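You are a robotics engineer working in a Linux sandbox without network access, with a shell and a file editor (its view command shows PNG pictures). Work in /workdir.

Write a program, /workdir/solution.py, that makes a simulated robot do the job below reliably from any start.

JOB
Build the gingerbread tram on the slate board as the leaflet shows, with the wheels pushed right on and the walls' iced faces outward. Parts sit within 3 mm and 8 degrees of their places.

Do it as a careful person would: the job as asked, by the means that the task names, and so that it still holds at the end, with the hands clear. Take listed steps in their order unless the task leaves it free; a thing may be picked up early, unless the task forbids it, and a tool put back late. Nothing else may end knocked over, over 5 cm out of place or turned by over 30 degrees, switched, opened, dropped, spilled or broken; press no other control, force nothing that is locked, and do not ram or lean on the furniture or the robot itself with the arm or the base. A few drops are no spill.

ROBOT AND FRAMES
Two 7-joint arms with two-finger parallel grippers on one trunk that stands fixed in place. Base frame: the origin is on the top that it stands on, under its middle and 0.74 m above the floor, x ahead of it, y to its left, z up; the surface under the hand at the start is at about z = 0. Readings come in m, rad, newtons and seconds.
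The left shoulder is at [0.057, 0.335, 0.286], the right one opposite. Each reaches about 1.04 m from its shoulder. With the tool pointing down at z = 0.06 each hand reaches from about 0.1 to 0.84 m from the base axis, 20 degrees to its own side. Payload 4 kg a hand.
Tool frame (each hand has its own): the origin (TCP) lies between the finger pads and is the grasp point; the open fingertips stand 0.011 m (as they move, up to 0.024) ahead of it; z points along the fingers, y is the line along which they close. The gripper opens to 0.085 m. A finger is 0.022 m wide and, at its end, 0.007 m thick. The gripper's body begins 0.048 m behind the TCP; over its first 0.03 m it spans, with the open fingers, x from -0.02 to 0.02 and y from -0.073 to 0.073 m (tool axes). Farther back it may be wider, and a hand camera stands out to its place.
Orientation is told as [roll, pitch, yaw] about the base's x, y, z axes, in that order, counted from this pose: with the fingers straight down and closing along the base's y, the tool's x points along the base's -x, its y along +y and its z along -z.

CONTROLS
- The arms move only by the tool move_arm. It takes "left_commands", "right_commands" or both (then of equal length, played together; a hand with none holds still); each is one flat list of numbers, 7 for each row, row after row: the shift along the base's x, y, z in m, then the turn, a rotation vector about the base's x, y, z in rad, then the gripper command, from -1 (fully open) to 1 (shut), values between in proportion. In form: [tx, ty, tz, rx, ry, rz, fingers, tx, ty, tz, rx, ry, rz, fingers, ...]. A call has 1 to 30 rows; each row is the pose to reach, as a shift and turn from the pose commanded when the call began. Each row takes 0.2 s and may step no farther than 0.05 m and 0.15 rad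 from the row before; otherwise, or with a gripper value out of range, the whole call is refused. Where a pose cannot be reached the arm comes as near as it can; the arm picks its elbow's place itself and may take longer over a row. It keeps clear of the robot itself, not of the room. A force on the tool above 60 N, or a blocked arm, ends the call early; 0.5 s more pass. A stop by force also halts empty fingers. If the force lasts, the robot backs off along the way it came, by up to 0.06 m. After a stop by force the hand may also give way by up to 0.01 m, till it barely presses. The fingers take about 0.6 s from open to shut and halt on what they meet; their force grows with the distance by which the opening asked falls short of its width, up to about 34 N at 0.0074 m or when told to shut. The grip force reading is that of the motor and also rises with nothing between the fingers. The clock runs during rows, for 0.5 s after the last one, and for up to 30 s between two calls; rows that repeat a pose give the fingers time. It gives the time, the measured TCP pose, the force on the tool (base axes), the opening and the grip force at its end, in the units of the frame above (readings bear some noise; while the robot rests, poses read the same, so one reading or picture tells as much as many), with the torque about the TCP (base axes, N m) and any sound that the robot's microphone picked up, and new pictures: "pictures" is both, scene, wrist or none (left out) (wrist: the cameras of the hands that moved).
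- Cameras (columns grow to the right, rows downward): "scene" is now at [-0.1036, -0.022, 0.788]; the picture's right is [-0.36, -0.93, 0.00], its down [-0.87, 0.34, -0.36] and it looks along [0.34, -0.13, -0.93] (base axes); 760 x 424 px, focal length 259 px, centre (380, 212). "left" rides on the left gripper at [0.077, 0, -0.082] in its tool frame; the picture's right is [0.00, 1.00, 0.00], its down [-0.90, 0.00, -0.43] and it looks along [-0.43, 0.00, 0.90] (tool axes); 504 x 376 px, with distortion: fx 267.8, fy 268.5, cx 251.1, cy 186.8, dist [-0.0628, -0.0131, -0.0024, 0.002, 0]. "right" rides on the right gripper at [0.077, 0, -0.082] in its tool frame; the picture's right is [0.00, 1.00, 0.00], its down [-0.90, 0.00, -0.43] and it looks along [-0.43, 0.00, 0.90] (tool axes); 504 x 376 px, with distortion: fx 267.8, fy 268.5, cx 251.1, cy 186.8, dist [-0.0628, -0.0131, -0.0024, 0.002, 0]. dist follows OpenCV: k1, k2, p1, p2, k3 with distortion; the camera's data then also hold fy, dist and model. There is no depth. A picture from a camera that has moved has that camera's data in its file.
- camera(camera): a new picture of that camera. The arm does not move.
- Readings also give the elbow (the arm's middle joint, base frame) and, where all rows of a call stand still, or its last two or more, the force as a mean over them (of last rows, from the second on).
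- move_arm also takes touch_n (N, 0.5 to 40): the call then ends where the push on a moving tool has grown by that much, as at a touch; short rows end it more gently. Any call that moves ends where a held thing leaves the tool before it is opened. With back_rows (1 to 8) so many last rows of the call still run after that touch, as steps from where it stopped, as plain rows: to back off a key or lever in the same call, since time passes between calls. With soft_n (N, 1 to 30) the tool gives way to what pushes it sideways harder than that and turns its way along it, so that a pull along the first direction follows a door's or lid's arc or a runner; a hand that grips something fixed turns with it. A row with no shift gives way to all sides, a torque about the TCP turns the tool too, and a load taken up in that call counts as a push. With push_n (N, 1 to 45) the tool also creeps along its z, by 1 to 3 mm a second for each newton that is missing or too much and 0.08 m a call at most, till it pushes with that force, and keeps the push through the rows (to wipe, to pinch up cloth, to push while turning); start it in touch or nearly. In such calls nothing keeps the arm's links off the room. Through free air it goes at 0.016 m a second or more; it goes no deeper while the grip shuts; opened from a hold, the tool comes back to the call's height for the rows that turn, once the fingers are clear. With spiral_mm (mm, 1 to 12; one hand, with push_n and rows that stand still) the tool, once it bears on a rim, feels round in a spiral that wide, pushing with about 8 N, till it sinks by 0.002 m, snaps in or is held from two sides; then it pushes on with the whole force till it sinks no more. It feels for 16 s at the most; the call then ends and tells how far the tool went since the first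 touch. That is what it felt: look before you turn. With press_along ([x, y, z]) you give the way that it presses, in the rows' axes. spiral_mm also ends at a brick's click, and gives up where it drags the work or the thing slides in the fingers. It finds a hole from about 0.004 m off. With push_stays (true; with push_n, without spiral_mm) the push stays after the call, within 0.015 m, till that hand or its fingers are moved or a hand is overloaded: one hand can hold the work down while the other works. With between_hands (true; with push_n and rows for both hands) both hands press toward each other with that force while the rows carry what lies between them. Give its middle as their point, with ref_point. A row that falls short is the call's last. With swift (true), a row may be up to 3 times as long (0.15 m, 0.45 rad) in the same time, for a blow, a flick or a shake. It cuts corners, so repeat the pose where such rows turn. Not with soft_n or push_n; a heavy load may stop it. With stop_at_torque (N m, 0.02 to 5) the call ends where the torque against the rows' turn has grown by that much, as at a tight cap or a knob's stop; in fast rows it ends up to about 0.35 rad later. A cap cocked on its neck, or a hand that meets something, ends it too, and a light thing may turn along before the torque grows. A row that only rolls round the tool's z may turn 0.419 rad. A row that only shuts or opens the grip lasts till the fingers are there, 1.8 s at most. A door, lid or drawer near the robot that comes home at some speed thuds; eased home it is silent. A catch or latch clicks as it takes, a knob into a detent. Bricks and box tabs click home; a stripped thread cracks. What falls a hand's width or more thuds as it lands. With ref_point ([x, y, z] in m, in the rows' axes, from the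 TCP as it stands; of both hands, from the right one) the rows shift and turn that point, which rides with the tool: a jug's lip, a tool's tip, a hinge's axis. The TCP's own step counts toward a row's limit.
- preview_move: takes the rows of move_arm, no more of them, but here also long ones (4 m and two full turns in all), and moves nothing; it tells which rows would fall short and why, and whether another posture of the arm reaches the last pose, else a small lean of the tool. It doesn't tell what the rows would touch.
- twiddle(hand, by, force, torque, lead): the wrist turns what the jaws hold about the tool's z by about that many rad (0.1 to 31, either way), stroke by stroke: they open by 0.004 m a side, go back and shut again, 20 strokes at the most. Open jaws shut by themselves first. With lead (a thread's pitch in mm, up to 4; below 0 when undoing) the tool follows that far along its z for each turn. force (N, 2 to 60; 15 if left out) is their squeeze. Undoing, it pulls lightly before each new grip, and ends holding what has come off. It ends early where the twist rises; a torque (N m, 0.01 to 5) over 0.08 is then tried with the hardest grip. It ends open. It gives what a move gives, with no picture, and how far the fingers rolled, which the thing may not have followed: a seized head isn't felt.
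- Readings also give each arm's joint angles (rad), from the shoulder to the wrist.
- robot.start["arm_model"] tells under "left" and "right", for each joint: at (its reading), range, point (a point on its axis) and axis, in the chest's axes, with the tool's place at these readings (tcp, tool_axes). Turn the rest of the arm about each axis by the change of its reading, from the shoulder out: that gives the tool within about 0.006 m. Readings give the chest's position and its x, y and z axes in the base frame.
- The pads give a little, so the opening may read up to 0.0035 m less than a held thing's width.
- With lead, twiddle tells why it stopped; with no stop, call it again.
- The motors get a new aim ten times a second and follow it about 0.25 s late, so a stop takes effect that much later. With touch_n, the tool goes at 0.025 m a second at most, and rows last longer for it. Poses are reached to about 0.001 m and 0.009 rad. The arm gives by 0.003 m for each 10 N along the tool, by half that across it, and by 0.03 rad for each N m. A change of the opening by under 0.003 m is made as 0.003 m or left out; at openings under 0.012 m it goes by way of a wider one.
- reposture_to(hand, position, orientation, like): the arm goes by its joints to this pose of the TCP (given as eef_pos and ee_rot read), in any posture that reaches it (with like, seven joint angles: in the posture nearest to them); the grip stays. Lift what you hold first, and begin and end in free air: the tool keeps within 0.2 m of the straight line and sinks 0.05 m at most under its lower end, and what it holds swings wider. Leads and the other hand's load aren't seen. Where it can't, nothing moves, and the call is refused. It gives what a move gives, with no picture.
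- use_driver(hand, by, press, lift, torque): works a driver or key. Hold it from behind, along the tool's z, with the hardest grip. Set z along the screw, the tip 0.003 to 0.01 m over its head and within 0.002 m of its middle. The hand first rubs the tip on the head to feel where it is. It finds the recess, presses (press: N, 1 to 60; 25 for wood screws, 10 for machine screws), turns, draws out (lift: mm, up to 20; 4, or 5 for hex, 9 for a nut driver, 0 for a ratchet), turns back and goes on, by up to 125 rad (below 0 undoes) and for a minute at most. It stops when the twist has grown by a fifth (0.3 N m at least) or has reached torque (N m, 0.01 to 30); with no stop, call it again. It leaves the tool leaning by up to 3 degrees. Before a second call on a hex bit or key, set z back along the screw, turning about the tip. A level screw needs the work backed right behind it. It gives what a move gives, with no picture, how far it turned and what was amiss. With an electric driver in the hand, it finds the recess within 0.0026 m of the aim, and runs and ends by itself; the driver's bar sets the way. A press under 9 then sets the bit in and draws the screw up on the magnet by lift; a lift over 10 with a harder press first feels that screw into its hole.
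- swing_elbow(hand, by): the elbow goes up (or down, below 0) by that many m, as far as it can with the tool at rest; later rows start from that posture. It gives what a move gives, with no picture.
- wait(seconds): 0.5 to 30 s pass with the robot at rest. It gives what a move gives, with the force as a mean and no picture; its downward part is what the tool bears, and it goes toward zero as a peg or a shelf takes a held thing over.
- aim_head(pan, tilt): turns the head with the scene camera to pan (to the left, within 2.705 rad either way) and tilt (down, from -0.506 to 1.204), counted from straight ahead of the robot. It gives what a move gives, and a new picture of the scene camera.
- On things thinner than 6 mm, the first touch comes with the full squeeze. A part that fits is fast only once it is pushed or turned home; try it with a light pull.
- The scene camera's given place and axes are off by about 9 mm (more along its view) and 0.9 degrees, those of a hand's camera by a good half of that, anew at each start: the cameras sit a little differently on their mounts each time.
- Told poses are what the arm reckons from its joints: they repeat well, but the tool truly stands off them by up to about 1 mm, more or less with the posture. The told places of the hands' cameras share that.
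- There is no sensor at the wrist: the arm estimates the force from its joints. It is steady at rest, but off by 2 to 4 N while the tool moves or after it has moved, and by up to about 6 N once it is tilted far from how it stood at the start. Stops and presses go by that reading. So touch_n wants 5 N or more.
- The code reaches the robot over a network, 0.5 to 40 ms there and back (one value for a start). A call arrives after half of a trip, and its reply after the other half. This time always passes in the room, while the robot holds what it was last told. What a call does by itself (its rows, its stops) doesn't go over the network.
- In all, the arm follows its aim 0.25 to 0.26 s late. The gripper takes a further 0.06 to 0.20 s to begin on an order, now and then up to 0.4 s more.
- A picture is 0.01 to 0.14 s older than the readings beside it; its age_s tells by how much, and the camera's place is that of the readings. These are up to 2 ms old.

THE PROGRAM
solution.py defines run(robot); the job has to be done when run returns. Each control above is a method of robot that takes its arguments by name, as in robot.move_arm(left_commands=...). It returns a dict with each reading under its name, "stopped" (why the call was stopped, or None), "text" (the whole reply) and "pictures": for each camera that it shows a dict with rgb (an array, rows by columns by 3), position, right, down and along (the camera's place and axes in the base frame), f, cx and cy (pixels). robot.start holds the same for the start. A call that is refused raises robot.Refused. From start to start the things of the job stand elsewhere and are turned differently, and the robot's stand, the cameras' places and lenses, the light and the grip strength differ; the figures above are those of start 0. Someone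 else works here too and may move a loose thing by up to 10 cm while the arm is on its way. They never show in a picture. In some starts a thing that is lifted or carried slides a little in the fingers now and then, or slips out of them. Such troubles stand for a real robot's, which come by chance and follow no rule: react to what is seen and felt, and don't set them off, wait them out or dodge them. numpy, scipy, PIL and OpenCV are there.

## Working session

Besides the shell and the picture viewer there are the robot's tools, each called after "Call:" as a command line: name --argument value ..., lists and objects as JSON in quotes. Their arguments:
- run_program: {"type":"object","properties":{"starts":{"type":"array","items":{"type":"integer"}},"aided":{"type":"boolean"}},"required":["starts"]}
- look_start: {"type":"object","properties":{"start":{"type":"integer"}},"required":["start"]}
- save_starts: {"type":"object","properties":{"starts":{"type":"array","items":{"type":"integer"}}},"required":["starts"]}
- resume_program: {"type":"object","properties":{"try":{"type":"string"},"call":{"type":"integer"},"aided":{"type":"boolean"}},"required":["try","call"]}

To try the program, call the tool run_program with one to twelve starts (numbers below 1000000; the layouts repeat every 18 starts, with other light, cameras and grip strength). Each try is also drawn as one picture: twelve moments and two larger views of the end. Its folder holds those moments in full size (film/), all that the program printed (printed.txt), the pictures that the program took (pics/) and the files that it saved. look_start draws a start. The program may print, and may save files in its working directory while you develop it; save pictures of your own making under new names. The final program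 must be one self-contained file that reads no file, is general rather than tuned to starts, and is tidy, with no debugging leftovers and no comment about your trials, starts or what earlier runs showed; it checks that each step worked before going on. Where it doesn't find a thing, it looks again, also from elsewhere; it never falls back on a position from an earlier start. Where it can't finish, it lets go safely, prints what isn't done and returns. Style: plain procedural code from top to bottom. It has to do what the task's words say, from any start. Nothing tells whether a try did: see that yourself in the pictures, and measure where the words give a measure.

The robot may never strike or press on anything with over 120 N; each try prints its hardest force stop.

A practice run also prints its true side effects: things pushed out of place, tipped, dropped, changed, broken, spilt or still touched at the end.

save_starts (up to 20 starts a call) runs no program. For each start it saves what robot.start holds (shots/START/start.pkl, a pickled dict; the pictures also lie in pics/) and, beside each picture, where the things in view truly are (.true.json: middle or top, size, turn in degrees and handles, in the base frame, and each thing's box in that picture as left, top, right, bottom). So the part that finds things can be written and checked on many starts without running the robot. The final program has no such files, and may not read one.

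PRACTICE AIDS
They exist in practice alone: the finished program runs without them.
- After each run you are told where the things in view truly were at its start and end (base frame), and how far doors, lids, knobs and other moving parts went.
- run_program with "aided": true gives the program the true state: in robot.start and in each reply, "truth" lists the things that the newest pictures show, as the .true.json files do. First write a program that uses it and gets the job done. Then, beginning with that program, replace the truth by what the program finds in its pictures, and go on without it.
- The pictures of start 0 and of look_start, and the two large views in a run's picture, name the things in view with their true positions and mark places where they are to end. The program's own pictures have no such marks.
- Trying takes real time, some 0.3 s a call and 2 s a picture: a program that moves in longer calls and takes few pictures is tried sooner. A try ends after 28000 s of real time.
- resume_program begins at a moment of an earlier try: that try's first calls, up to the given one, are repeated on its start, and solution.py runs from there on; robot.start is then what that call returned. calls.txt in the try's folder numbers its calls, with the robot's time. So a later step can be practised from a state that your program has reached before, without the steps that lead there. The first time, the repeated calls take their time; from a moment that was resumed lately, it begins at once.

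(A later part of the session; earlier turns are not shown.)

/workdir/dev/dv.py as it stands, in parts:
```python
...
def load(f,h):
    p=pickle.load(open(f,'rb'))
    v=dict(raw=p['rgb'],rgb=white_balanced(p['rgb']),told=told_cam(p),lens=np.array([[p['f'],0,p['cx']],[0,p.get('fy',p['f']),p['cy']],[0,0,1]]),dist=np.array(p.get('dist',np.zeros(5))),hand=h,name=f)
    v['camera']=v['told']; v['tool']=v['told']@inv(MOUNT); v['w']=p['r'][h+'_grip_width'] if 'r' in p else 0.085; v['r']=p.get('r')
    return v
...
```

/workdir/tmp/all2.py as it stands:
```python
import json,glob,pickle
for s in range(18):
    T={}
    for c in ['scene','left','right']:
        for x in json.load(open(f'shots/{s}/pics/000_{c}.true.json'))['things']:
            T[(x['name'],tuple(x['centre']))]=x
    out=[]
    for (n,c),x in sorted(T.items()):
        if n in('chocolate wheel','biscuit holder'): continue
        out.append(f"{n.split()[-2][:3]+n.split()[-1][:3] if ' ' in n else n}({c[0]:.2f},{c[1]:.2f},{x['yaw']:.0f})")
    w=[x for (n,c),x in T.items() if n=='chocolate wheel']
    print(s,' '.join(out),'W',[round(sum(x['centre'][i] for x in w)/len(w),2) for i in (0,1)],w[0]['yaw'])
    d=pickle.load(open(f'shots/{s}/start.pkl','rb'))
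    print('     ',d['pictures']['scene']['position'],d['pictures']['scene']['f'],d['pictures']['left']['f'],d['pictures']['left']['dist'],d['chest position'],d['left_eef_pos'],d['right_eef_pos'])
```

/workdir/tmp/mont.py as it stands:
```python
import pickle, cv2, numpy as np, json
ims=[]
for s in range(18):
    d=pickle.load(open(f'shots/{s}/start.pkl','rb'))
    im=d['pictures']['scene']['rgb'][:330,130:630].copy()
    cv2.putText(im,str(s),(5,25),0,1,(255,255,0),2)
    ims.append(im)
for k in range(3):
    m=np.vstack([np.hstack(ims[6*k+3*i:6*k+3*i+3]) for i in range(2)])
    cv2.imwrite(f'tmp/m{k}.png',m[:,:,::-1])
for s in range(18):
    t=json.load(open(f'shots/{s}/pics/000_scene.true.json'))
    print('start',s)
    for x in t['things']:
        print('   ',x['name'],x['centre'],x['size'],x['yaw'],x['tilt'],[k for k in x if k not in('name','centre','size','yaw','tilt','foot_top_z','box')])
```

View /workdir/start0/pics/000_scene.png

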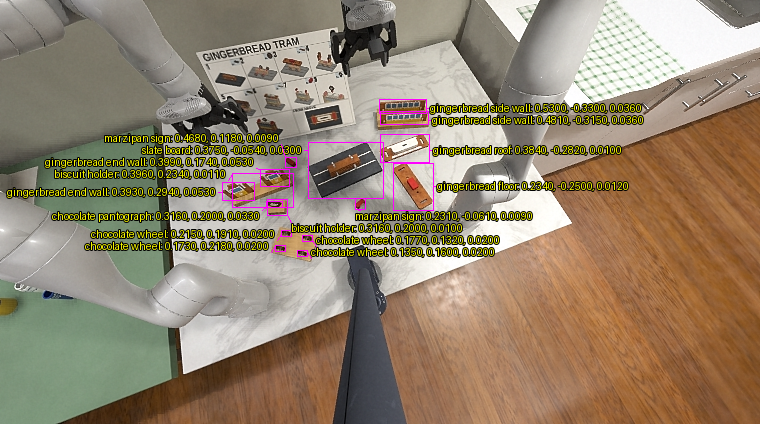

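```bash
cd /workdir; ls runs runs/*/ | head -150; cat solution.py | head -80; cat dev/dv.py dev/mont.py; ls tmp; cat start0/pics/000_scene.json; cat shots/0/pics/000_scene.true.json | head -c 2500
```

```text
runs:
002_start1
003_start15
004_start15
005_start15
006_start15
007_start7

runs/002_start1/:
pics

runs/003_start15/:
calls.txt
film
film.png
pics
printed.txt
solution.py

runs/004_start15/:
calls.txt
film
film.png
pics
printed.txt
solution.py
v_board_01.pkl
v_board_01.png
v_board_02.pkl
v_board_02.png
v_board_03.pkl
v_board_03.png
v_board_04.pkl
v_board_04.png
v_board_05.pkl
v_board_05.png
v_board_06.pkl
v_board_06.png
v_end_20.pkl
v_end_20.png
v_end_21.pkl
v_end_21.png
v_end_22.pkl
v_end_22.png
v_end_23.pkl
v_end_23.png
v_floor_07.pkl
v_floor_07.png
v_floor_08.pkl
v_floor_08.png
v_floor_09.pkl
v_floor_09.png
v_panto_24.pkl
v_panto_24.png
v_panto_25.pkl
v_panto_25.png
v_panto_26.pkl
v_panto_26.png
v_roof_10.pkl
v_roof_10.png
v_roof_11.pkl
v_roof_11.png
v_roof_12.pkl
v_roof_12.png
v_side_13.pkl
v_side_13.png
v_side_14.pkl
v_side_14.png
v_side_15.pkl
v_side_15.png
v_side_16.pkl
v_side_16.png
v_sign_17.pkl
v_sign_17.png
v_sign_18.pkl
v_sign_18.png
v_sign_19.pkl
v_sign_19.png
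v_wheel_27.pkl
v_wheel_27.png
v_wheel_28.pkl
v_wheel_28.png
v_wheel_29.pkl
v_wheel_29.png
v_wheel_30.pkl
v_wheel_30.png

runs/005_start15/:
calls.txt
film
film.png
pics
printed.txt
solution.py
v_end_01.pkl
v_end_01.png
v_end_02.pkl
v_end_02.png
v_end_03.pkl
v_end_03.png
v_end_04.pkl
v_end_04.png
v_end_05.pkl
v_end_05.png
v_end_06.pkl
v_end_06.png
v_end_07.pkl
v_end_07.png
v_panto_08.pkl
v_panto_08.png
v_panto_09.pkl
v_panto_09.png
v_panto_10.pkl
v_panto_10.png
v_panto_11.pkl
v_panto_11.png
v_panto_12.pkl
v_panto_12.png
v_panto_13.pkl
v_panto_13.png
v_panto_14.pkl
v_panto_14.png
v_side_22.pkl
v_side_22.png
v_side_23.pkl
v_side_23.png
v_side_24.pkl
v_side_24.png
v_side_25.pkl
v_side_25.png
v_side_26.pkl
v_side_26.png
v_side_27.pkl
v_side_27.png
v_side_28.pkl
v_side_28.png
v_sign_29.pkl
v_sign_29.png
v_sign_30.pkl
v_sign_30.png
v_sign_31.pkl
v_sign_31.png
v_sign_32.pkl
v_sign_32.png
v_sign_33.pkl
v_sign_33.png
v_sign_34.pkl
v_sign_34.png
v_sign_35.pkl
v_sign_35.png
import numpy as np, cv2, pickle, os, time
from scipy.spatial.transform import Rotation as Rot
R0=np.diag([-1.,1.,-1.])
np.set_printoptions(precision=4,suppress=True,linewidth=160)
S={}
def rpy(r,p,y): return Rot.from_euler('xyz',[r,p,y]).as_matrix()@R0
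def meas(r,h): return np.array(r[h+'_eef_pos']), rpy(*r[h+'_ee_rot'])
def init(robot):
    S['robot']=robot; S['r']=robot.start
    for h in('left','right'):
        S[h]=meas(robot.start,h); S[h+'g']=-1 if robot.start[h+'_grip_width']>0.08 else 1
def gcmd(w): return float(np.clip(1-2*w/0.085,-1,1))
def go(h,p=None,R=None,g=None,step=0.045,hold=0,**kw):
    p0,Ra=S[h]
    p=p0 if p is None else np.array(p,float); R=Ra if R is None else R
    g=S[h+'g'] if g is None else g
    rv=Rot.from_matrix(R@Ra.T).as_rotvec()
    n=max(1,int(np.ceil(max(np.linalg.norm(p-p0)/step,np.linalg.norm(rv)/0.14))))
    k=int(np.ceil(n/(30-hold))); m=int(np.ceil(n/k))
    for j in range(k):
        rows=[]
        for i in list(range(1,m+1))+[m]*hold:
            f=i/m/k; rows+=list((p-p0)*f)+list(rv*f)+[g]
        a=dict(kw)
        if j<k-1: a.pop('pictures',None)
        r=S['robot'].move_arm(**{h+'_commands':[float(x) for x in rows]},**a)
        if r['stopped']: break
    S[h]=(p,R); S[h+'g']=g; S['r']=r
    pm,Rm=meas(r,h)
    e=np.linalg.norm(pm-p); er=np.linalg.norm(Rot.from_matrix(Rm@R.T).as_rotvec())
    if r['stopped'] or e>0.003 or er>0.03:
        print('  !!',h,'stopped',r['stopped'],'err',pm-p,er,'F',r[h+'_ft_force']); S[h]=(pm,Rm)
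    return r
CAMT=np.array([0.077,0,-0.082]); CAMA=np.array([-0.431,0,0.902])
def view(h,target,dist,yaw,elev_tilt=0.0,**kw):
    """camera looks at the target from dist; its view leans by elev_tilt from straight down toward heading yaw"""
    R=Rot.from_euler('z',yaw).as_matrix()@Rot.from_euler('y',-(elev_tilt-0.4456)).as_matrix()@R0
    c=np.array(target)-dist*(R@CAMA)
    return go(h,c-R@CAMT,R,hold=1,pictures='wrist',**kw)
def run(robot):
    init(robot)
    def save(name,p):
        S['n']=S.get('n',0)+1
        p=dict(p); p['r']={k:v for k,v in S['r'].items() if k!='pictures'}
        cv2.imwrite('v_%s_%02d.png'%(name,S['n']),p['rgb'][:,:,::-1])
        pickle.dump(p,open('v_%s_%02d.pkl'%(name,S['n']),'wb'))
    go('left',[0.33,0.1,0.3],rpy(0,0,0),g=gcmd(0.03))
    r=view('right',[0.3,0.1,0.38],0.27,1.57,1.3); save('g',r['pictures']['right'])
    go('left',R=rpy(0,0,1.57))
    save('g',robot.camera(camera='right')['pictures']['right'])
    go('left',g=-1,hold=3)
    save('g',robot.camera(camera='right')['pictures']['right'])
    go('right',[0.35,-0.45,0.3],rpy(0,0,-1.0))
    go('left',[0.35,0.45,0.3],rpy(0,0,1.0))
    r=robot.aim_head(pan=0,tilt=1.2); save('s',r['pictures']['scene']); print(r['text'][-300:])
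    def pv(h,pts):
        p0,Ra=S[h]; rows=[]
        for p,yaw in pts: rows+=list(np.array(p)-p0)+[0,0,yaw]+[-1]
        t=time.time()
        try: r=robot.preview_move(**{h+'_commands':[float(x) for x in rows]}); print(h,pts,{k:v for k,v in r.items()},time.time()-t)
        except robot.Refused as e: print('refused',e)
    pv('left',[([0.3,0,0.25],0),([0.06,-0.15,0.25],0),([0.06,-0.15,0.03],0)])
    pv('left',[([0.3,0,0.25],0),([0.19,-0.28,0.25],0),([0.19,-0.28,0.03],0)])
    pv('right',[([0.3,-0.2,0.25],0),([0.19,-0.28,0.25],0),([0.19,-0.28,0.03],0)])
    pv('right',[([0.3,-0.2,0.25],-2),([0.3,-0.1,0.25],-4),([0.3,-0.1,0.03],-4)])
    pv('right',[([0.3,-0.2,0.25],-2),([0.3,-0.1,0.25],-4),([0.3,-0.1,0.03],-6)])
    pv('right',[([0.3,-0.2,0.25],0),([0.0,0.0,0.25],0),([0.0,0,0.03],0)])
    print(robot.camera(camera='right').keys())
import pickle,glob,sys,json
exec(open('/workdir/src/a_geom.py').read())
exec(open('/workdir/dev/parts_param.py').read())
np.set_printoptions(precision=2,suppress=True,linewidth=170)
DOWN=np.diag([-1.,1,-1,1])
def told_cam(p):
    c=np.eye(4); u,_,v=np.linalg.svd(np.c_[p['right'],p['down'],p['along']]); c[:3,:3]=u@v; c[:3,3]=p['position']; return c
def tool_of(r,h):
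    a=r[h+'_ee_rot']; return frame(*r[h+'_eef_pos'],a[2],a[1],a[0])@DOWN
MOUNT=frame(0.077,0,-0.082)@np.array([[0,-0.9022,-0.4313,0],[1,0,0,0],[0,-0.4313,0.9022,0],[0,0,0,1]])
def load(f,h):
    p=pickle.load(open(f,'rb'))
    v=dict(raw=p['rgb'],rgb=white_balanced(p['rgb']),told=told_cam(p),lens=np.array([[p['f'],0,p['cx']],[0,p.get('fy',p['f']),p['cy']],[0,0,1]]),dist=np.array(p.get('dist',np.zeros(5))),hand=h,name=f)
    v['camera']=v['told']; v['tool']=v['told']@inv(MOUNT); v['w']=p['r'][h+'_grip_width'] if 'r' in p else 0.085; v['r']=p.get('r')
    return v
def draw(v,items,sc=2,matches=(),crop=None):
    im=cv2.resize(v['raw'][:,:,::-1].copy(),None,fx=sc,fy=sc,interpolation=cv2.INTER_CUBIC)
    for m,pose in items:
        px=project(v,place(pose,m['edges'][:,0]))
        for x,y in (px+0.5)*sc-0.5: cv2.circle(im,(int(round(x)),int(round(y))),0,(255,255,0),-1)
    for f,pose in matches:
        if not len(f['points']): continue
        px=project(v,place(pose,f['points'])); e=misfit(v,f,pose); q=px-f['normal']*e[:,None]
        for a,b,ee in zip((px+.5)*sc-.5,(q+.5)*sc-.5,e):
            cv2.line(im,tuple(np.round(a).astype(int)),tuple(np.round(b).astype(int)),(0,255,0) if abs(ee)<0.7 else (255,0,255),1)
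    im=im[::-1,::-1].copy()
    if crop: im=im[crop[1]*sc:crop[3]*sc,crop[0]*sc:crop[2]*sc]
    return im
def montage(ims,cols,out):
    H=max(i.shape[0] for i in ims);W=max(i.shape[1] for i in ims)
    ims=[cv2.copyMakeBorder(i,0,H-i.shape[0],0,W-i.shape[1],0) for i in ims]
    while len(ims)%cols: ims.append(np.zeros_like(ims[0]))
    cv2.imwrite(out,np.vstack([np.hstack(ims[i:i+cols]) for i in range(0,len(ims),cols)]))
def bundle(views,make,pose0,keys,spread6,mounts,free_mount=False,reaches=(14,10,6,4,3,2,2),others=(),vs=(0.0005,0.001),dspread=2.0):
    """fits dims, pose, mounts and small per-view errors"""
    hs=sorted(set(v['hand'] for v in views)); nk=len(keys); D0=dict(D)
    spread=np.r_[np.full(nk,dspread*MM),spread6,np.tile([.006]*3+[.012]*3,len(hs))*(1 if free_mount else 1e-4),np.tile([vs[0]]*3+[vs[1]]*3,len(views))]
    x=np.zeros(len(spread))
    def cam(x,i):
        v=views[i]; k=nk+6+6*hs.index(v['hand']); j=nk+6+6*len(hs)+6*i
        return v['tool']@nudge(x[j:j+6])@inv(v['tool'])@v['told']@mounts[v['hand']]@nudge(x[k:k+6])
    for reach in reaches:
        Dn=dict(D0); Dn.update({k:D0[k]+x[i]/MM for i,k in enumerate(keys)})
        m=make(Dn); pose=pose0@nudge(x[nk:nk+6]); E=m['edges'][:,0]
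        dE=[]
        for k in keys:
            for eps in(1e-5,-1e-5):
                D2=dict(Dn); D2[k]+=eps; e2=make(D2)['edges'][:,0]
                if e2.shape==E.shape: break
            dE.append((e2-E)/eps/MM if e2.shape==E.shape else E*0)
        dE=np.array(dE).reshape(nk,len(E),3); look={tuple(p):i for i,p in enumerate(E)}
        F=[]
        for i,v in enumerate(views):
            v['camera']=cam(x,i); f=match_edges(v,m,pose,[(grip(v['w']),v['tool']),*others],reach)
            f['dE']=dE[:,[look[tuple(p)] for p in f['points']]]; F.append(f)
        x0=x.copy()
        def errors(x):
            pose=pose0@nudge(x[nk:nk+6])
            return np.concatenate([misfit(v,dict(f,points=f['points']+np.tensordot(x[:nk]-x0[:nk],f['dE'],1)),pose,cam(x,i)) for i,(v,f) in enumerate(zip(views,F))])
        x,C=solve(errors,np.concatenate([f['weight'] for f in F]),x,spread,max(reach/3,0.6))
        e=errors(x)
    sd=np.sqrt(np.diag(C))
    print('n',len(e),'of',sum(f['expected'] for f in F),'median|e| %.3f'%np.median(abs(e)),'inl %.2f'%np.mean(abs(e)<0.7))
    print(' '.join('%s=%.2f(%.2f)'%(k,D0[k]+x[i]/MM,sd[i]/MM) for i,k in enumerate(keys)))
    pose=pose0@nudge(x[nk:nk+6]); print('pose',pose[:3,3]/MM,np.degrees(Rotation.from_matrix(pose[:3,:3]).as_euler('xyz')))
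    out={}
    for i,h in enumerate(hs):
        k=nk+6+6*i; out[h]=mounts[h]@nudge(x[k:k+6])
        if free_mount: print(h,as_six(out[h])/MM,sd[k:k+6]/MM)
    for i,v in enumerate(views): v['camera']=cam(x,i); v['dx']=x[nk+6+6*len(hs)+6*i:][:6]
    Dn=dict(D0); Dn.update({k:D0[k]+x[i]/MM for i,k in enumerate(keys)}); m=make(Dn)
    F=[match_edges(v,m,pose,[(grip(v['w']),v['tool']),*others],2) for v in views]
    return pose,out,Dn,F
import sys,cv2,numpy as np
out,cols,sc=sys.argv[1],int(sys.argv[2]),float(sys.argv[3])
rot=False
fs=sys.argv[4:]
if fs[0]=='-r': rot=True; fs=fs[1:]
ims=[]
for f in fs:
    im=cv2.imread(f)
    if rot: im=im[::-1,::-1].copy()
    im=cv2.resize(im,None,fx=sc,fy=sc,interpolation=cv2.INTER_CUBIC if sc>1 else cv2.INTER_AREA)
    cv2.putText(im,f.split('/')[-1][:-4],(3,14),0,0.45,(0,255,255),1)
    ims.append(im)
H=max(i.shape[0] for i in ims);W=max(i.shape[1] for i in ims)
ims=[cv2.copyMakeBorder(i,0,H-i.shape[0],0,W-i.shape[1],0) for i in ims]
while len(ims)%cols: ims.append(np.zeros_like(ims[0]))
cv2.imwrite(out,np.vstack([np.hstack(ims[i:i+cols]) for i in range(0,len(ims),cols)]))
M15.pkl
M15b.pkl
a.png
all.txt
all2.py
b.png
c.png
d.png
d1.py
d2.py
f1.py
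f2.py
f3.py
f4.py
m0.png
m1.png
m2.png
mont.py
o1
o2
z.py
{"position": [-0.1036, -0.022, 0.788], "right": [-0.3621, -0.9321, 0.0], "down": [-0.8688, 0.3375, -0.3624], "along": [0.3378, -0.1312, -0.932], "f": 259.2, "cx": 380.0, "cy": 212.0, "age_s": 0.031}{"time_s": 0.0, "things": [{"name": "slate board", "centre": [0.375, -0.054, 0.03], "size": [0.23, 0.13, 0.059], "yaw": -84.0, "tilt": 0, "foot_top_z": [0.0, 0.059], "box": [308, 142, 383, 198]}, {"name": "chocolate wheel", "centre": [0.173, 0.218, 0.02], "size": [0.028, 0.028, 0.011], "yaw": -123.0, "tilt": 90, "foot_top_z": [0.002, 0.037], "box": [275, 245, 285, 251]}, {"name": "chocolate wheel", "centre": [0.215, 0.191, 0.02], "size": [0.028, 0.028, 0.011], "yaw": -123.0, "tilt": 90, "foot_top_z": [0.002, 0.037], "box": [281, 230, 291, 236]}, {"name": "chocolate wheel", "centre": [0.135, 0.16, 0.02], "size": [0.028, 0.028, 0.011], "yaw": -123.0, "tilt": 90, "foot_top_z": [0.002, 0.037], "box": [297, 250, 307, 256]}, {"name": "chocolate wheel", "centre": [0.177, 0.132, 0.02], "size": [0.028, 0.028, 0.011], "yaw": -123.0, "tilt": 90, "foot_top_z": [0.002, 0.037], "box": [302, 235, 312, 241]}, {"name": "gingerbread floor", "centre": [0.234, -0.25, 0.012], "size": [0.176, 0.054, 0.024], "yaw": -170.0, "tilt": 0, "foot_top_z": [0.0, 0.024], "box": [393, 163, 433, 210]}, {"name": "gingerbread end wall", "centre": [0.393, 0.294, 0.053], "size": [0.074, 0.006, 0.09], "yaw": -87.0, "tilt": 0, "foot_top_z": [0.008, 0.098], "box": [222, 182, 254, 200]}, {"name": "gingerbread end wall", "centre": [0.399, 0.174, 0.053], "size": [0.074, 0.006, 0.09], "yaw": -87.0, "tilt": 0, "foot_top_z": [0.008, 0.098], "box": [260, 169, 289, 186]}, {"name": "gingerbread side wall", "centre": [0.481, -0.315, 0.036], "size": [0.168, 0.006, 0.06],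 "yaw": -107.0, "tilt": 0, "foot_top_z": [0.006, 0.066], "box": [380, 111, 428, 124]}, {"name": "gingerbread side wall", "centre": [0.53, -0.33, 0.036], "size": [0.168, 0.006, 0.06], "yaw": -107.0, "tilt": 0, "foot_top_z": [0.006, 0.066], "box": [379, 99, 426, 113]}, {"name": "gingerbread roof", "centre": [0.384, -0.282, 0.01], "size": [0.176, 0.056, 0.02], "yaw": -88.0, "tilt": 0, "foot_top_z": [0.0, 0.02], "box": [380, 134, 429, 162]}, {"name": "marzipan sign", "centre": [0.468, 0.118, 0.009], "size": [0.034, 0.015, 0.018], "yaw": 36.0, "tilt": 0, "foot_top_z": [0.0, 0.018], "box": [285, 157, 296, 167]}, {"name": "marzipan sign", "centre": [0.231, -0.061, 0.009], "size": [0.034, 0.015, 0.018], "yaw": -65.0, "tilt": 0, "foot_top_z": [0.0, 0.018], "box": [355, 198, 365, 209]}, {"name": "chocolate pantograph", "centre": [0.316, 0.2, 0.033], "size": [0.05, 0.006, 0.051], "yaw": -107.0, "tilt": 0, "foot_top_z": [0.007, 0.058], "box": [266, 201, 
```

```bash
cd /workdir; ls runs/005_start15/*.png runs/006_start15/*.png | tr '\n' ' '; python dev/mont.py tmp/a.png 4 0.8 -r runs/005_start15/v_end_0[1246].png runs/005_start15/v_panto_0[89].png runs/005_start15/v_side_2[23].png runs/005_start15/v_sign_29.png runs/005_start15/v_sign_30.png runs/005_start15/v_wheel_1[56].png; cat runs/005_start15/printed.txt | tail -40
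```

```text
runs/005_start15/film.png runs/005_start15/v_end_01.png runs/005_start15/v_end_02.png runs/005_start15/v_end_03.png runs/005_start15/v_end_04.png runs/005_start15/v_end_05.png runs/005_start15/v_end_06.png runs/005_start15/v_end_07.png runs/005_start15/v_panto_08.png runs/005_start15/v_panto_09.png runs/005_start15/v_panto_10.png runs/005_start15/v_panto_11.png runs/005_start15/v_panto_12.png runs/005_start15/v_panto_13.png runs/005_start15/v_panto_14.png runs/005_start15/v_side_22.png runs/005_start15/v_side_23.png runs/005_start15/v_side_24.png runs/005_start15/v_side_25.png runs/005_start15/v_side_26.png runs/005_start15/v_side_27.png runs/005_start15/v_side_28.png runs/005_start15/v_sign_29.png runs/005_start15/v_sign_30.png runs/005_start15/v_sign_31.png runs/005_start15/v_sign_32.png runs/005_start15/v_sign_33.png runs/005_start15/v_sign_34.png runs/005_start15/v_sign_35.png runs/005_start15/v_wheel_15.png runs/005_start15/v_wheel_16.png runs/005_start15/v_wheel_17.png runs/005_start15/v_wheel_18.png runs/005_start15/v_wheel_19.png runs/005_start15/v_wheel_20.png runs/005_start15/v_wheel_21.png runs/006_start15/film.png runs/006_start15/v_boardleft_01.png runs/006_start15/v_boardleft_02.png runs/006_start15/v_boardleft_03.png runs/006_start15/v_boardleft_04.png runs/006_start15/v_boardleft_05.png runs/006_start15/v_boardleft_06.png runs/006_start15/v_boardleft_07.png runs/006_start15/v_boardleft_08.png runs/006_start15/v_boardleft_09.png runs/006_start15/v_boardleft_10.png runs/006_start15/v_boardright_15.png runs/006_start15/v_boardright_16.png runs/006_start15/v_boardright_17.png runs/006_start15/v_boardright_18.png runs/006_start15/v_boardright_19.png runs/006_start15/v_boardright_20.png runs/006_start15/v_boardright_21.png runs/006_start15/v_boardright_22.png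 runs/006_start15/v_boardright_23.png runs/006_start15/v_boardright_24.png runs/006_start15/v_end_29.png runs/006_start15/v_end_30.png runs/006_start15/v_end_31.png runs/006_start15/v_end_32.png runs/006_start15/v_end_33.png runs/006_start15/v_end_34.png runs/006_start15/v_end_35.png runs/006_start15/v_fingleft_11.png runs/006_start15/v_fingleft_12.png runs/006_start15/v_fingleft_13.png runs/006_start15/v_fingleft_14.png runs/006_start15/v_fingright_25.png runs/006_start15/v_fingright_26.png runs/006_start15/v_fingright_27.png runs/006_start15/v_fingright_28.png runs/006_start15/v_panto_36.png runs/006_start15/v_panto_37.png runs/006_start15/v_panto_38.png runs/006_start15/v_panto_39.png runs/006_start15/v_panto_40.png runs/006_start15/v_panto_41.png runs/006_start15/v_panto_42.png runs/006_start15/v_side_50.png runs/006_start15/v_side_51.png runs/006_start15/v_side_52.png runs/006_start15/v_side_53.png runs/006_start15/v_side_54.png runs/006_start15/v_side_55.png runs/006_start15/v_side_56.png runs/006_start15/v_sign_57.png runs/006_start15/v_sign_58.png runs/006_start15/v_sign_59.png runs/006_start15/v_sign_60.png runs/006_start15/v_sign_61.png runs/006_start15/v_sign_62.png runs/006_start15/v_sign_63.png runs/006_start15/v_wheel_43.png runs/006_start15/v_wheel_44.png runs/006_start15/v_wheel_45.png runs/006_start15/v_wheel_46.png runs/006_start15/v_wheel_47.png runs/006_start15/v_wheel_48.png runs/006_start15/v_wheel_49.png end 0.0056 26.5 [1.3, 1.8, 1.0]
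end 0.0056 26.2 [-1.1, -0.3, -2.9]
  !! right stopped None err [ 0.0239 -0.0088 -0.0248] 0.5246072977693902 F [5.2, 0.4, 0.4]
  !! right stopped None err [-0.0247  0.3209 -0.0225] 1.79537275136324 F [4.6, -0.1, 1.0]
back None [0.4551, 0.1754, 0.0977] [0.8, 1.2, 1.2]
  !! right stopped None err [-0.0028  0.0299 -0.0023] 0.16679571576578492 F [0.6, -2.0, -1.1]
panto 0.0056 25.8 [0.7, -0.2, 0.7]
panto 0.0056 25.6 [-0.3, -1.8, -0.5]
  !! right stopped None err [ 0.02   -0.0078 -0.019 ] 0.4074087320154956 F [5.1, -1.3, 0.3]
back None [0.3075, 0.3431, 0.056] [0.6, 1.0, 0.2]
wheel 0.0255 27.9 [1.4, 0.1, 1.7]
wheel 0.0255 27.0 [0.4, 0.4, -0.4]
  !! left stopped stopped in row 7 (left hand): the force on the tool changed by as much as was asked; the commanded pose now lies on the row's line, as far along as the tool got err [0.0006 0.0008 0.005 ] 0.004685208223069375 F [1.0, 0.8, -1.0]
back stopped in row 7 (left hand): the force on the tool changed by as much as was asked; the commanded pose now lies on the row's line, as far along as the tool got [0.2936, 0.2008, 0.042] [1.0, 0.8, -1.0]
side 0.0056 25.6 [0.9, -1.1, 0.8]
side 0.0056 26.2 [0.3, -1.9, -1.4]
  !! left stopped None err [ 0.0217  0.0067 -0.0211] 0.4609153785964042 F [-3.2, -0.3, -2.5]
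  !! left stopped None err [-0.0029 -0.0268 -0.0011] 0.1461929169173618 F [-0.1, -0.7, 0.0]
back None [0.4446, -0.3195, 0.0643] [0.5, -0.9, -0.3]
  !! left stopped None err [-0.0033 -0.026  -0.0011] 0.14746078875503849 F [-0.1, -0.7, -0.4]
sign 0.0305 28.3 [1.3, -2.1, 1.0]
sign 0.0305 28.0 [0.6, -1.3, -0.7]
back None [0.1743, 0.0043, 0.0272] [0.8, -0.3, 0.1]
```

View /workdir/tmp/a.png

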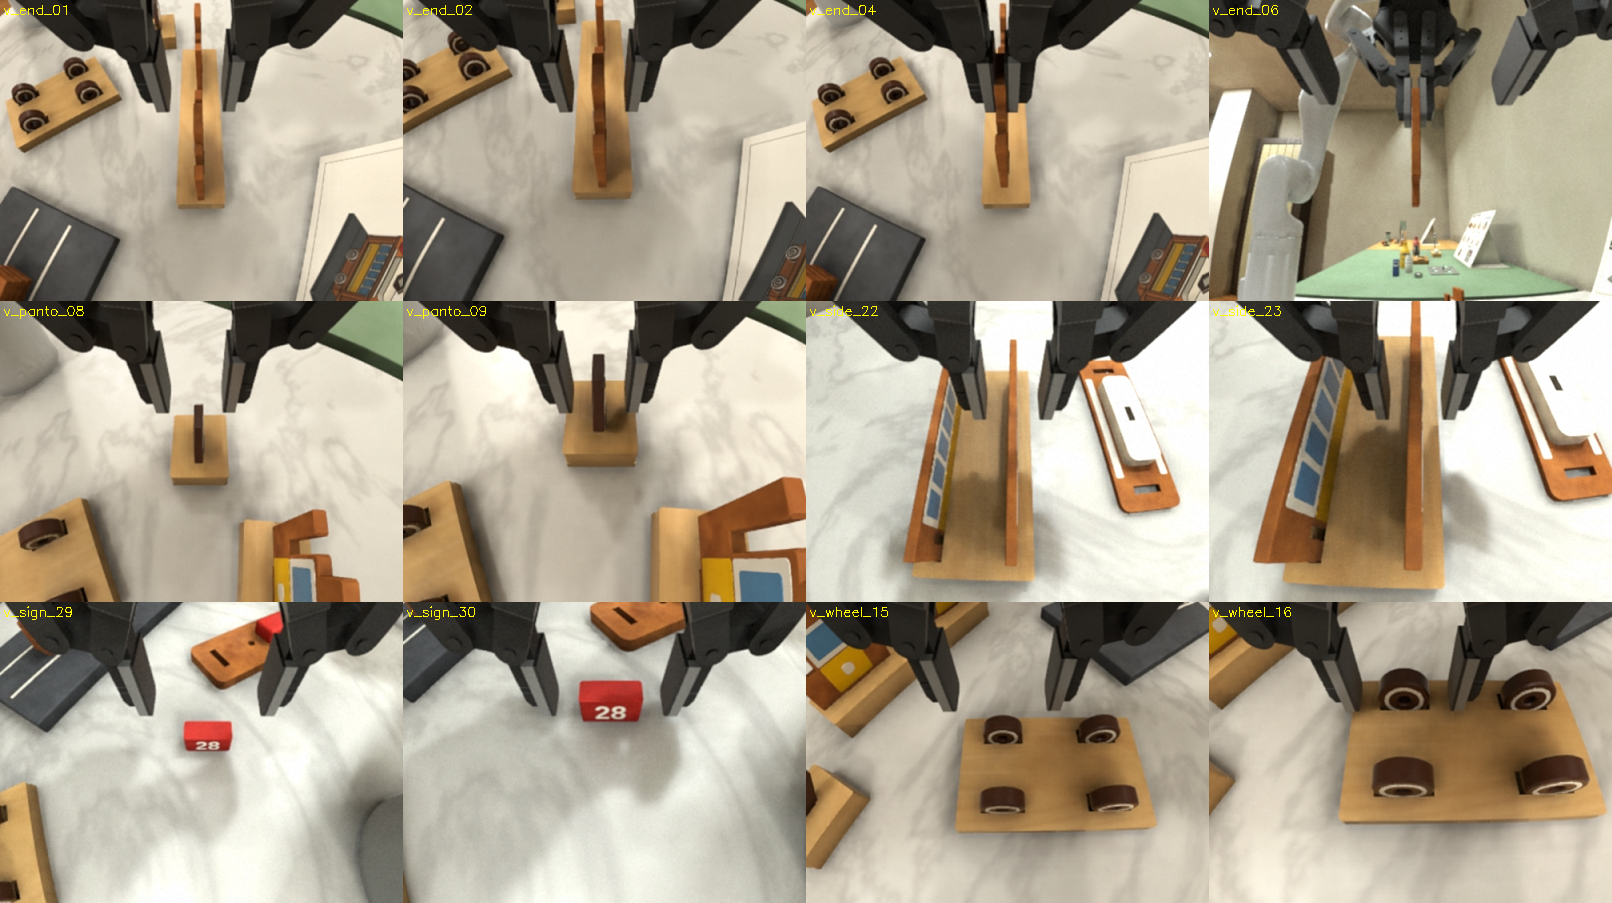

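```bash
cd /workdir; cat runs/007_start7/printed.txt | cut -c1-700; python -c "
import pickle
d=pickle.load(open('shots/0/start.pkl','rb'))
m=d['arm_model']
print(m.keys())
for h in ('left','right'):
    for k,v in m[h].items():
        if isinstance(v,list) and isinstance(v[0],dict):
            for j in v: print(j)
        else: print(k,v)
print([k for k in d])
"; python tmp/all2.py | grep -v '^  '; python - <<E
import json
for s in range(18):
    T={}
    for c in ['scene','left','right']:
        for x in json.load(open(f'/workdir/shots/{s}/pics/000_{c}.true.json'))['things']:
            if 'leaflet' in x['name']: T[x['name']]=(x['centre'],x['yaw'],x['size'])
    print(s,T)
E
```

```text
  !! left stopped None err [-0.0006  0.0009 -0.001 ] 1.0750104858849843 F [-0.7, 0.2, 0.4]
 0.02]
right_grip_width: 0.0851
right_finger_force: 0.0
right_joint angles: [-1.333, 0.93, -2.039, 1.826, 0.819, 1.773, 1.412]
right_elbow: [0.1241, -0.6582, 0.5418]
chest position: [0.0001, -0.0001, 0.2857]
chest axes: [[1.0, 0.0, 0.0], [0.0, 1.0, 0.0], [0.0, 0.0, 1.0]]
head pan, tilt: [0.0, 1.199]
left [([0.3, 0, 0.25], 0), ([0.06, -0.15, 0.25], 0), ([0.06, -0.15, 0.03], 0)] {'stopped': None, 'text': 'left hand would fall short: row 1, 2, 3 (row 1: joint 6, 7 at its end (1 is at the shoulder); short by 0.206 m and 0.0 rad; another posture of the arm reaches the last pose)', 'left hand would fall short': 'row 1, 2, 3 (row 1: joint 6, 7 at its end (1 is at the shoulder); short by 0.206 m and 0.0 rad; another posture of the arm reaches the last pose)', 'pictures': {}} 0.2586698532104492
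left [([0.3, 0, 0.25], 0), ([0.19, -0.28, 0.25], 0), ([0.19, -0.28, 0.03], 0)] {'stopped': None, 'text': 'left hand would fall short: row 1, 2, 3 (row 1: joint 6, 7 at its end (1 is at the shoulder); short by 0.206 m and 0.0 rad; another posture of the arm reaches the last pose)', 'left hand would fall short': 'row 1, 2, 3 (row 1: joint 6, 7 at its end (1 is at the shoulder); short by 0.206 m and 0.0 rad; another posture of the arm reaches the last pose)', 'pictures': {}} 0.2725706100463867
right [([0.3, -0.2, 0.25], 0), ([0.19, -0.28, 0.25], 0), ([0.19, -0.28, 0.03], 0)] {'stopped': None, 'text': 'right hand would fall short: row 3 (row 3: joint 4 at its end (1 is at the shoulder); short by 0.138 m and 0.0 rad; no clear posture reaches the last pose from here; it does with the tool turned by [-0.279, 0.436, 0.0] rad about the base axes)', 'right hand would fall short': 'row 3 (row 3: joint 4 at its end (1 is at the shoulder); short by 0.138 m and 0.0 rad; no clear posture reaches the last pose from here; it does with the tool turned by [-0.279, 0.436, 0.0] rad about the base axes)', 'pictures': {}} 0.3743476867675781
right [([0.3, -0.2, 0.25], -2), ([0.3, -0.1, 0.25], -4), ([0.3, -0.1, 0.03], -4)] {'stopped': None, 'text': 'every row is in reach', 'every row is in reach': '', 'pictures': {}} 0.11436605453491211
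right [([0.3, -0.2, 0.25], -2), ([0.3, -0.1, 0.25], -4), ([0.3, -0.1, 0.03], -6)] {'stopped': None, 'text': 'right hand would fall short: row 3 (row 3: joint 6, 7 at its end (1 is at the shoulder); short by 0.009 m and 0.087 rad; another posture of the arm reaches the last pose)', 'right hand would fall short': 'row 3 (row 3: joint 6, 7 at its end (1 is at the shoulder); short by 0.009 m and 0.087 rad; another posture of the arm reaches the last pose)', 'pictures': {}} 0.48114657402038574
right [([0.3, -0.2, 0.25], 0), ([0.0, 0.0, 0.25], 0), ([0.0, 0, 0.03], 0)] {'stopped': None, 'text': "right hand would fall short: row 2, 3 (row 2: the arm would meet the robot's body; short by 0.011 m and 0.0 rad; no clear posture reaches the last pose from here)", 'right hand would fall short': "row 2, 3 (row 2: the arm would meet the robot's body; short by 0.011 m and 0.0 rad; no clear posture reaches the last pose from here)", 'pictures': {}} 0.4317781925201416
dict_keys(['stopped', 'text', 'taken', 'pictures'])
dict_keys(['left', 'right'])
at [-0.55501, 0.47194, -1.29503, 1.73032, 0.47054, 1.30219, 2.30104]
range [[-3.05433, 3.05433], [-2.19911, 2.19911], [-3.05433, 3.05433], [0.03491, 2.53073], [-3.05433, 3.05433], [-2.04204, 2.04204], [-3.05433, 3.05433]]
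point [[0.06, 0.33, -0.1283], [0.0572, 0.3346, 0.0], [0.1351, 0.3904, 0.1874], [0.2126, 0.4364, 0.3776], [0.3429, 0.2821, 0.3254], [0.4108, 0.2058, 0.2975], [0.4109, 0.2055, 0.1301]]
axis [[0.0, 0.0, -1.0], [-0.527, 0.8499, 0.0], [0.3863, 0.2395, 0.8907], [0.585, 0.683, -0.4374], [0.6428, -0.7193, -0.2636], [0.7457, 0.6663, 0.0], [0.0012, -0.0014, -1.0]]
slides [False, False, False, False, False, False, False]
tcp [0.4111, 0.2053, -0.012]
tool_axes [[-1.0, 0.001, -0.0012], [0.001, 1.0, -0.0014], [0.0012, -0.0014, -1.0]]
at [-0.18535, 0.29653, -0.79954, 1.48528, 0.21223, 1.4481, 2.52392]
range [[-3.05433, 3.05433], [-2.19911, 2.19911], [-3.05433, 3.05433], [0.03491, 2.53073], [-3.05433, 3.05433], [-2.04204, 2.04204], [-3.05433, 3.05433]]
point [[0.06, -0.33, -0.1283], [0.059, -0.3353, 0.0], [0.1183, -0.3529, 0.2012], [0.1752, -0.359, 0.4038], [0.3403, -0.234, 0.3798], [0.4259, -0.1729, 0.367], [0.4259, -0.1726, 0.1995]]
axis [[0.0, 0.0, 1.0], [0.1844, 0.9829, 0.0], [-0.2872, 0.0539, -0.9564], [-0.5455, 0.8115, 0.2095], [-0.809, -0.5752, 0.1213], [-0.5794, 0.815, 0.0005], [-0.0006, -0.001, 1.0]]
slides [False, False, False, False, False, False, False]
tcp [0.426, -0.1725, 0.0575]
tool_axes [[-1.0, -0.0004, -0.0006], [-0.0004, 1.0, 0.001], [0.0006, 0.001, -1.0]]
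['stopped', 'text', 'clock', 'left_eef_pos', 'left_ee_rot', 'left_ft_force', 'left_moment', 'left_grip_width', 'left_finger_force', 'left_joint angles', 'left_elbow', 'right_eef_pos', 'right_ee_rot', 'right_ft_force', 'right_moment', 'right_grip_width', 'right_finger_force', 'right_joint angles', 'right_elbow', 'chest position', 'chest axes', 'head pan, tilt', 'pictures', 'arm_model']
0 chopan(0.32,0.20,-107) endwal(0.39,0.29,-87) endwal(0.40,0.17,-87) ginflo(0.23,-0.25,-170) ginroo(0.38,-0.28,-88) sidwal(0.48,-0.32,-107) sidwal(0.53,-0.33,-107) marsig(0.23,-0.06,-65) marsig(0.47,0.12,36) slaboa(0.38,-0.05,-84) W [0.17, 0.18] -123.0
1 chopan(0.23,0.36,-115) endwal(0.40,0.25,-104) endwal(0.43,0.36,-104) ginflo(0.11,-0.08,-80) ginroo(0.31,-0.24,-155) sidwal(0.46,-0.24,-77) sidwal(0.51,-0.23,-77) marsig(0.20,0.09,-179) marsig(0.28,-0.00,-68) slaboa(0.38,0.06,-88) W [0.19, 0.21] -103.0
2 chopan(0.25,0.34,-53) endwal(0.39,0.16,-97) endwal(0.41,0.28,-97) ginflo(0.19,-0.28,-101) ginroo(0.37,-0.45,-90) sidwal(0.48,-0.36,-75) sidwal(0.53,-0.34,-75) leaflet(0.66,0.03,-82) marsig(0.15,-0.02,49) marsig(0.50,0.10,126) slaboa(0.39,-0.08,132) W [0.26, 0.14] -72.0
3 chopan(0.15,0.24,-89) endwal(0.37,0.23,-110) endwal(0.41,0.34,-110) ginflo(0.45,-0.06,-100) ginroo(0.22,-0.31,-176) sidwal(0.38,-0.33,-94) sidwal(0.43,-0.33,-94) marsig(0.07,-0.12,-48) marsig(0.13,0.12,-136) slaboa(0.27,-0.03,-113) W [0.26, 0.19] -96.0
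4 chopan(0.21,0.41,-108) endwal(0.40,0.26,-104) endwal(0.43,0.38,-104) ginflo(0.18,-0.22,11) ginroo(0.34,-0.24,-95) sidwal(0.42,-0.25,-87) sidwal(0.47,-0.24,-87) marsig(0.20,0.16,90) marsig(0.21,0.10,-117) slaboa(0.38,0.03,-86) W [0.29, 0.26] -113.0
5 chopan(0.32,0.12,-97) endwal(0.40,0.07,-93) endwal(0.41,0.19,-93) ginflo(0.09,-0.18,-100) ginroo(0.33,-0.40,-107) sidwal(0.51,-0.38,-90) sidwal(0.56,-0.38,-90) marsig(0.20,0.26,-141) marsig(0.48,0.02,79) slaboa(0.35,-0.16,9) W [0.24, 0.11] -90.0
6 chopan(0.16,0.32,-66) endwal(0.29,0.35,-86) endwal(0.30,0.23,-86) ginflo(0.11,-0.11,8) ginroo(0.27,-0.28,-97) sidwal(0.39,-0.28,-84) sidwal(0.44,-0.27,-84) leaflet(0.49,0.09,-94) marsig(0.04,0.14,-149) marsig(0.32,0.14,72) slaboa(0.29,-0.03,-92) W [0.18, 0.18] -80.0
7 chopan(0.32,0.45,-64) endwal(0.34,0.24,-102) endwal(0.36,0.35,-102) ginflo(0.06,-0.15,84) ginroo(0.25,-0.36,-24) sidwal(0.30,-0.16,-92) sidwal(0.36,-0.16,-92) marsig(0.06,0.09,92) marsig(0.20,0.15,-143) slaboa(0.28,0.03,1) W [0.22, 0.29] -70.0
8 endwal(0.42,0.40,-86) endwal(0.43,0.28,-86) ginflo(0.36,-0.28,101) ginroo(0.14,-0.11,-70) sidwal(0.47,-0.27,-78) sidwal(0.52,-0.26,-78) leaflet(0.68,0.15,-89) marsig(0.24,0.09,-123) marsig(0.37,-0.14,-28) slaboa(0.40,0.04,-113) W [0.17, 0.24] -84.0
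9 chopan(0.34,0.30,-84) endwal(0.43,0.27,-67) endwal(0.48,0.16,-67) ginflo(0.09,-0.16,-10) ginroo(0.26,-0.43,25) sidwal(0.48,-0.28,-106) sidwal(0.53,-0.30,-106) marsig(0.35,-0.21,-15) marsig(0.45,0.06,-164) slaboa(0.33,-0.04,-102) W [0.28, 0.17] -90.0
10 chopan(0.30,0.21,-99) endwal(0.41,0.20,-82) endwal(0.43,0.08,-82) ginroo(0.32,-0.39,178) sidwal(0.47,-0.41,-93) sidwal(0.52,-0.42,-93) leaflet(0.66,-0.16,-89) marsig(0.09,-0.04,-57) marsig(0.11,-0.26,-36) slaboa(0.39,-0.17,-67) W [0.18, 0.04] -89.0
11 chopan(0.18,0.39,-119) endwal(0.36,0.33,-73) endwal(0.39,0.22,-73) ginflo(0.09,-0.17,144) ginroo(0.27,-0.21,-80) sidwal(0.39,-0.19,-101) sidwal(0.44,-0.20,-101) leaflet(0.64,0.16,-92) marsig(0.14,-0.05,171) marsig(0.17,0.10,21) slaboa(0.34,0.06,-164) W [0.2, 0.25] -67.0
12 chopan(0.31,0.34,-120) endwal(0.42,0.29,-54) endwal(0.49,0.19,-54) ginflo(0.16,-0.04,-76) ginroo(0.35,-0.33,-88) sidwal(0.48,-0.29,-76) sidwal(0.53,-0.27,-76) leaflet(0.68,-0.03,-90) marsig(0.17,0.09,111) marsig(0.48,-0.11,136) slaboa(0.35,-0.07,-86) W [0.28, 0.17] -103.0
13 chopan(0.34,0.30,-62) endwal(0.43,0.14,-115) endwal(0.48,0.25,-115) ginflo(0.31,-0.33,27) ginroo(0.49,-0.13,90) sidwal(0.48,-0.34,-87) sidwal(0.53,-0.34,-87) marsig(0.49,-0.00,-174) slaboa(0.31,-0.07,-82) W [0.27, 0.17] -106.0
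14 chopan(0.26,0.48,-101) endwal(0.43,0.19,-100) endwal(0.45,0.31,-100) ginflo(0.09,-0.17,164) ginroo(0.28,-0.13,-100) sidwal(0.41,-0.21,-106) sidwal(0.46,-0.22,-106) marsig(0.17,0.10,117) marsig(0.40,-0.02,54) slaboa(0.30,0.10,-89) W [0.3, 0.33] -99.0
15 chopan(0.31,0.34,-58) endwal(0.40,0.28,-64) endwal(0.46,0.18,-64) ginflo(0.18,-0.14,-112) ginroo(0.33,-0.33,-100) sidwal(0.44,-0.32,-105) sidwal(0.49,-0.33,-105) leaflet(0.68,0.04,-85) marsig(0.17,0.00,34) marsig(0.47,-0.09,51) slaboa(0.36,-0.04,-85) W [0.25, 0.18] -120.0
16 chopan(0.21,0.42,-114) endwal(0.39,0.18,-121) endwal(0.45,0.28,-121) ginflo(0.22,-0.10,-95) ginroo(0.36,-0.34,88) sidwal(0.47,-0.16,-79) sidwal(0.53,-0.15,-79) marsig(0.09,-0.01,117) marsig(0.24,0.12,-19) slaboa(0.43,0.04,-1) W [0.29, 0.28] -90.0
17 chopan(0.41,0.46,-95) endwal(0.40,0.37,-71) endwal(0.44,0.25,-71) ginflo(0.10,-0.13,-147) ginroo(0.37,-0.22,-95) sidwal(0.46,-0.25,-105) sidwal(0.51,-0.27,-105) leaflet(0.68,-0.04,-91) marsig(0.18,0.02,114) marsig(0.54,-0.12,-99) slaboa(0.39,0.07,-24) W [0.2, 0.27] -99.0
0 {}
1 {}
2 {'leaflet': ([0.657, 0.027, 0.133], -82.0, [0.42, 0.193, 0.265])}
3 {}
4 {}
5 {}
6 {'leaflet': ([0.49, 0.087, 0.133], -94.0, [0.42, 0.193, 0.265])}
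7 {}
8 {'leaflet': ([0.675, 0.152, 0.133], -89.0, [0.42, 0.193, 0.265])}
9 {}
10 {'leaflet': ([0.659, -0.162, 0.133], -89.0, [0.42, 0.193, 0.265])}
11 {'leaflet': ([0.641, 0.161, 0.133], -92.0, [0.42, 0.193, 0.265])}
12 {'leaflet': ([0.683, -0.029, 0.133], -90.0, [0.42, 0.193, 0.265])}
13 {}
14 {}
15 {'leaflet': ([0.681, 0.042, 0.133], -85.0, [0.42, 0.193, 0.265])}
16 {}
17 {'leaflet': ([0.679, -0.042, 0.133], -91.0, [0.42, 0.193, 0.265])}
```

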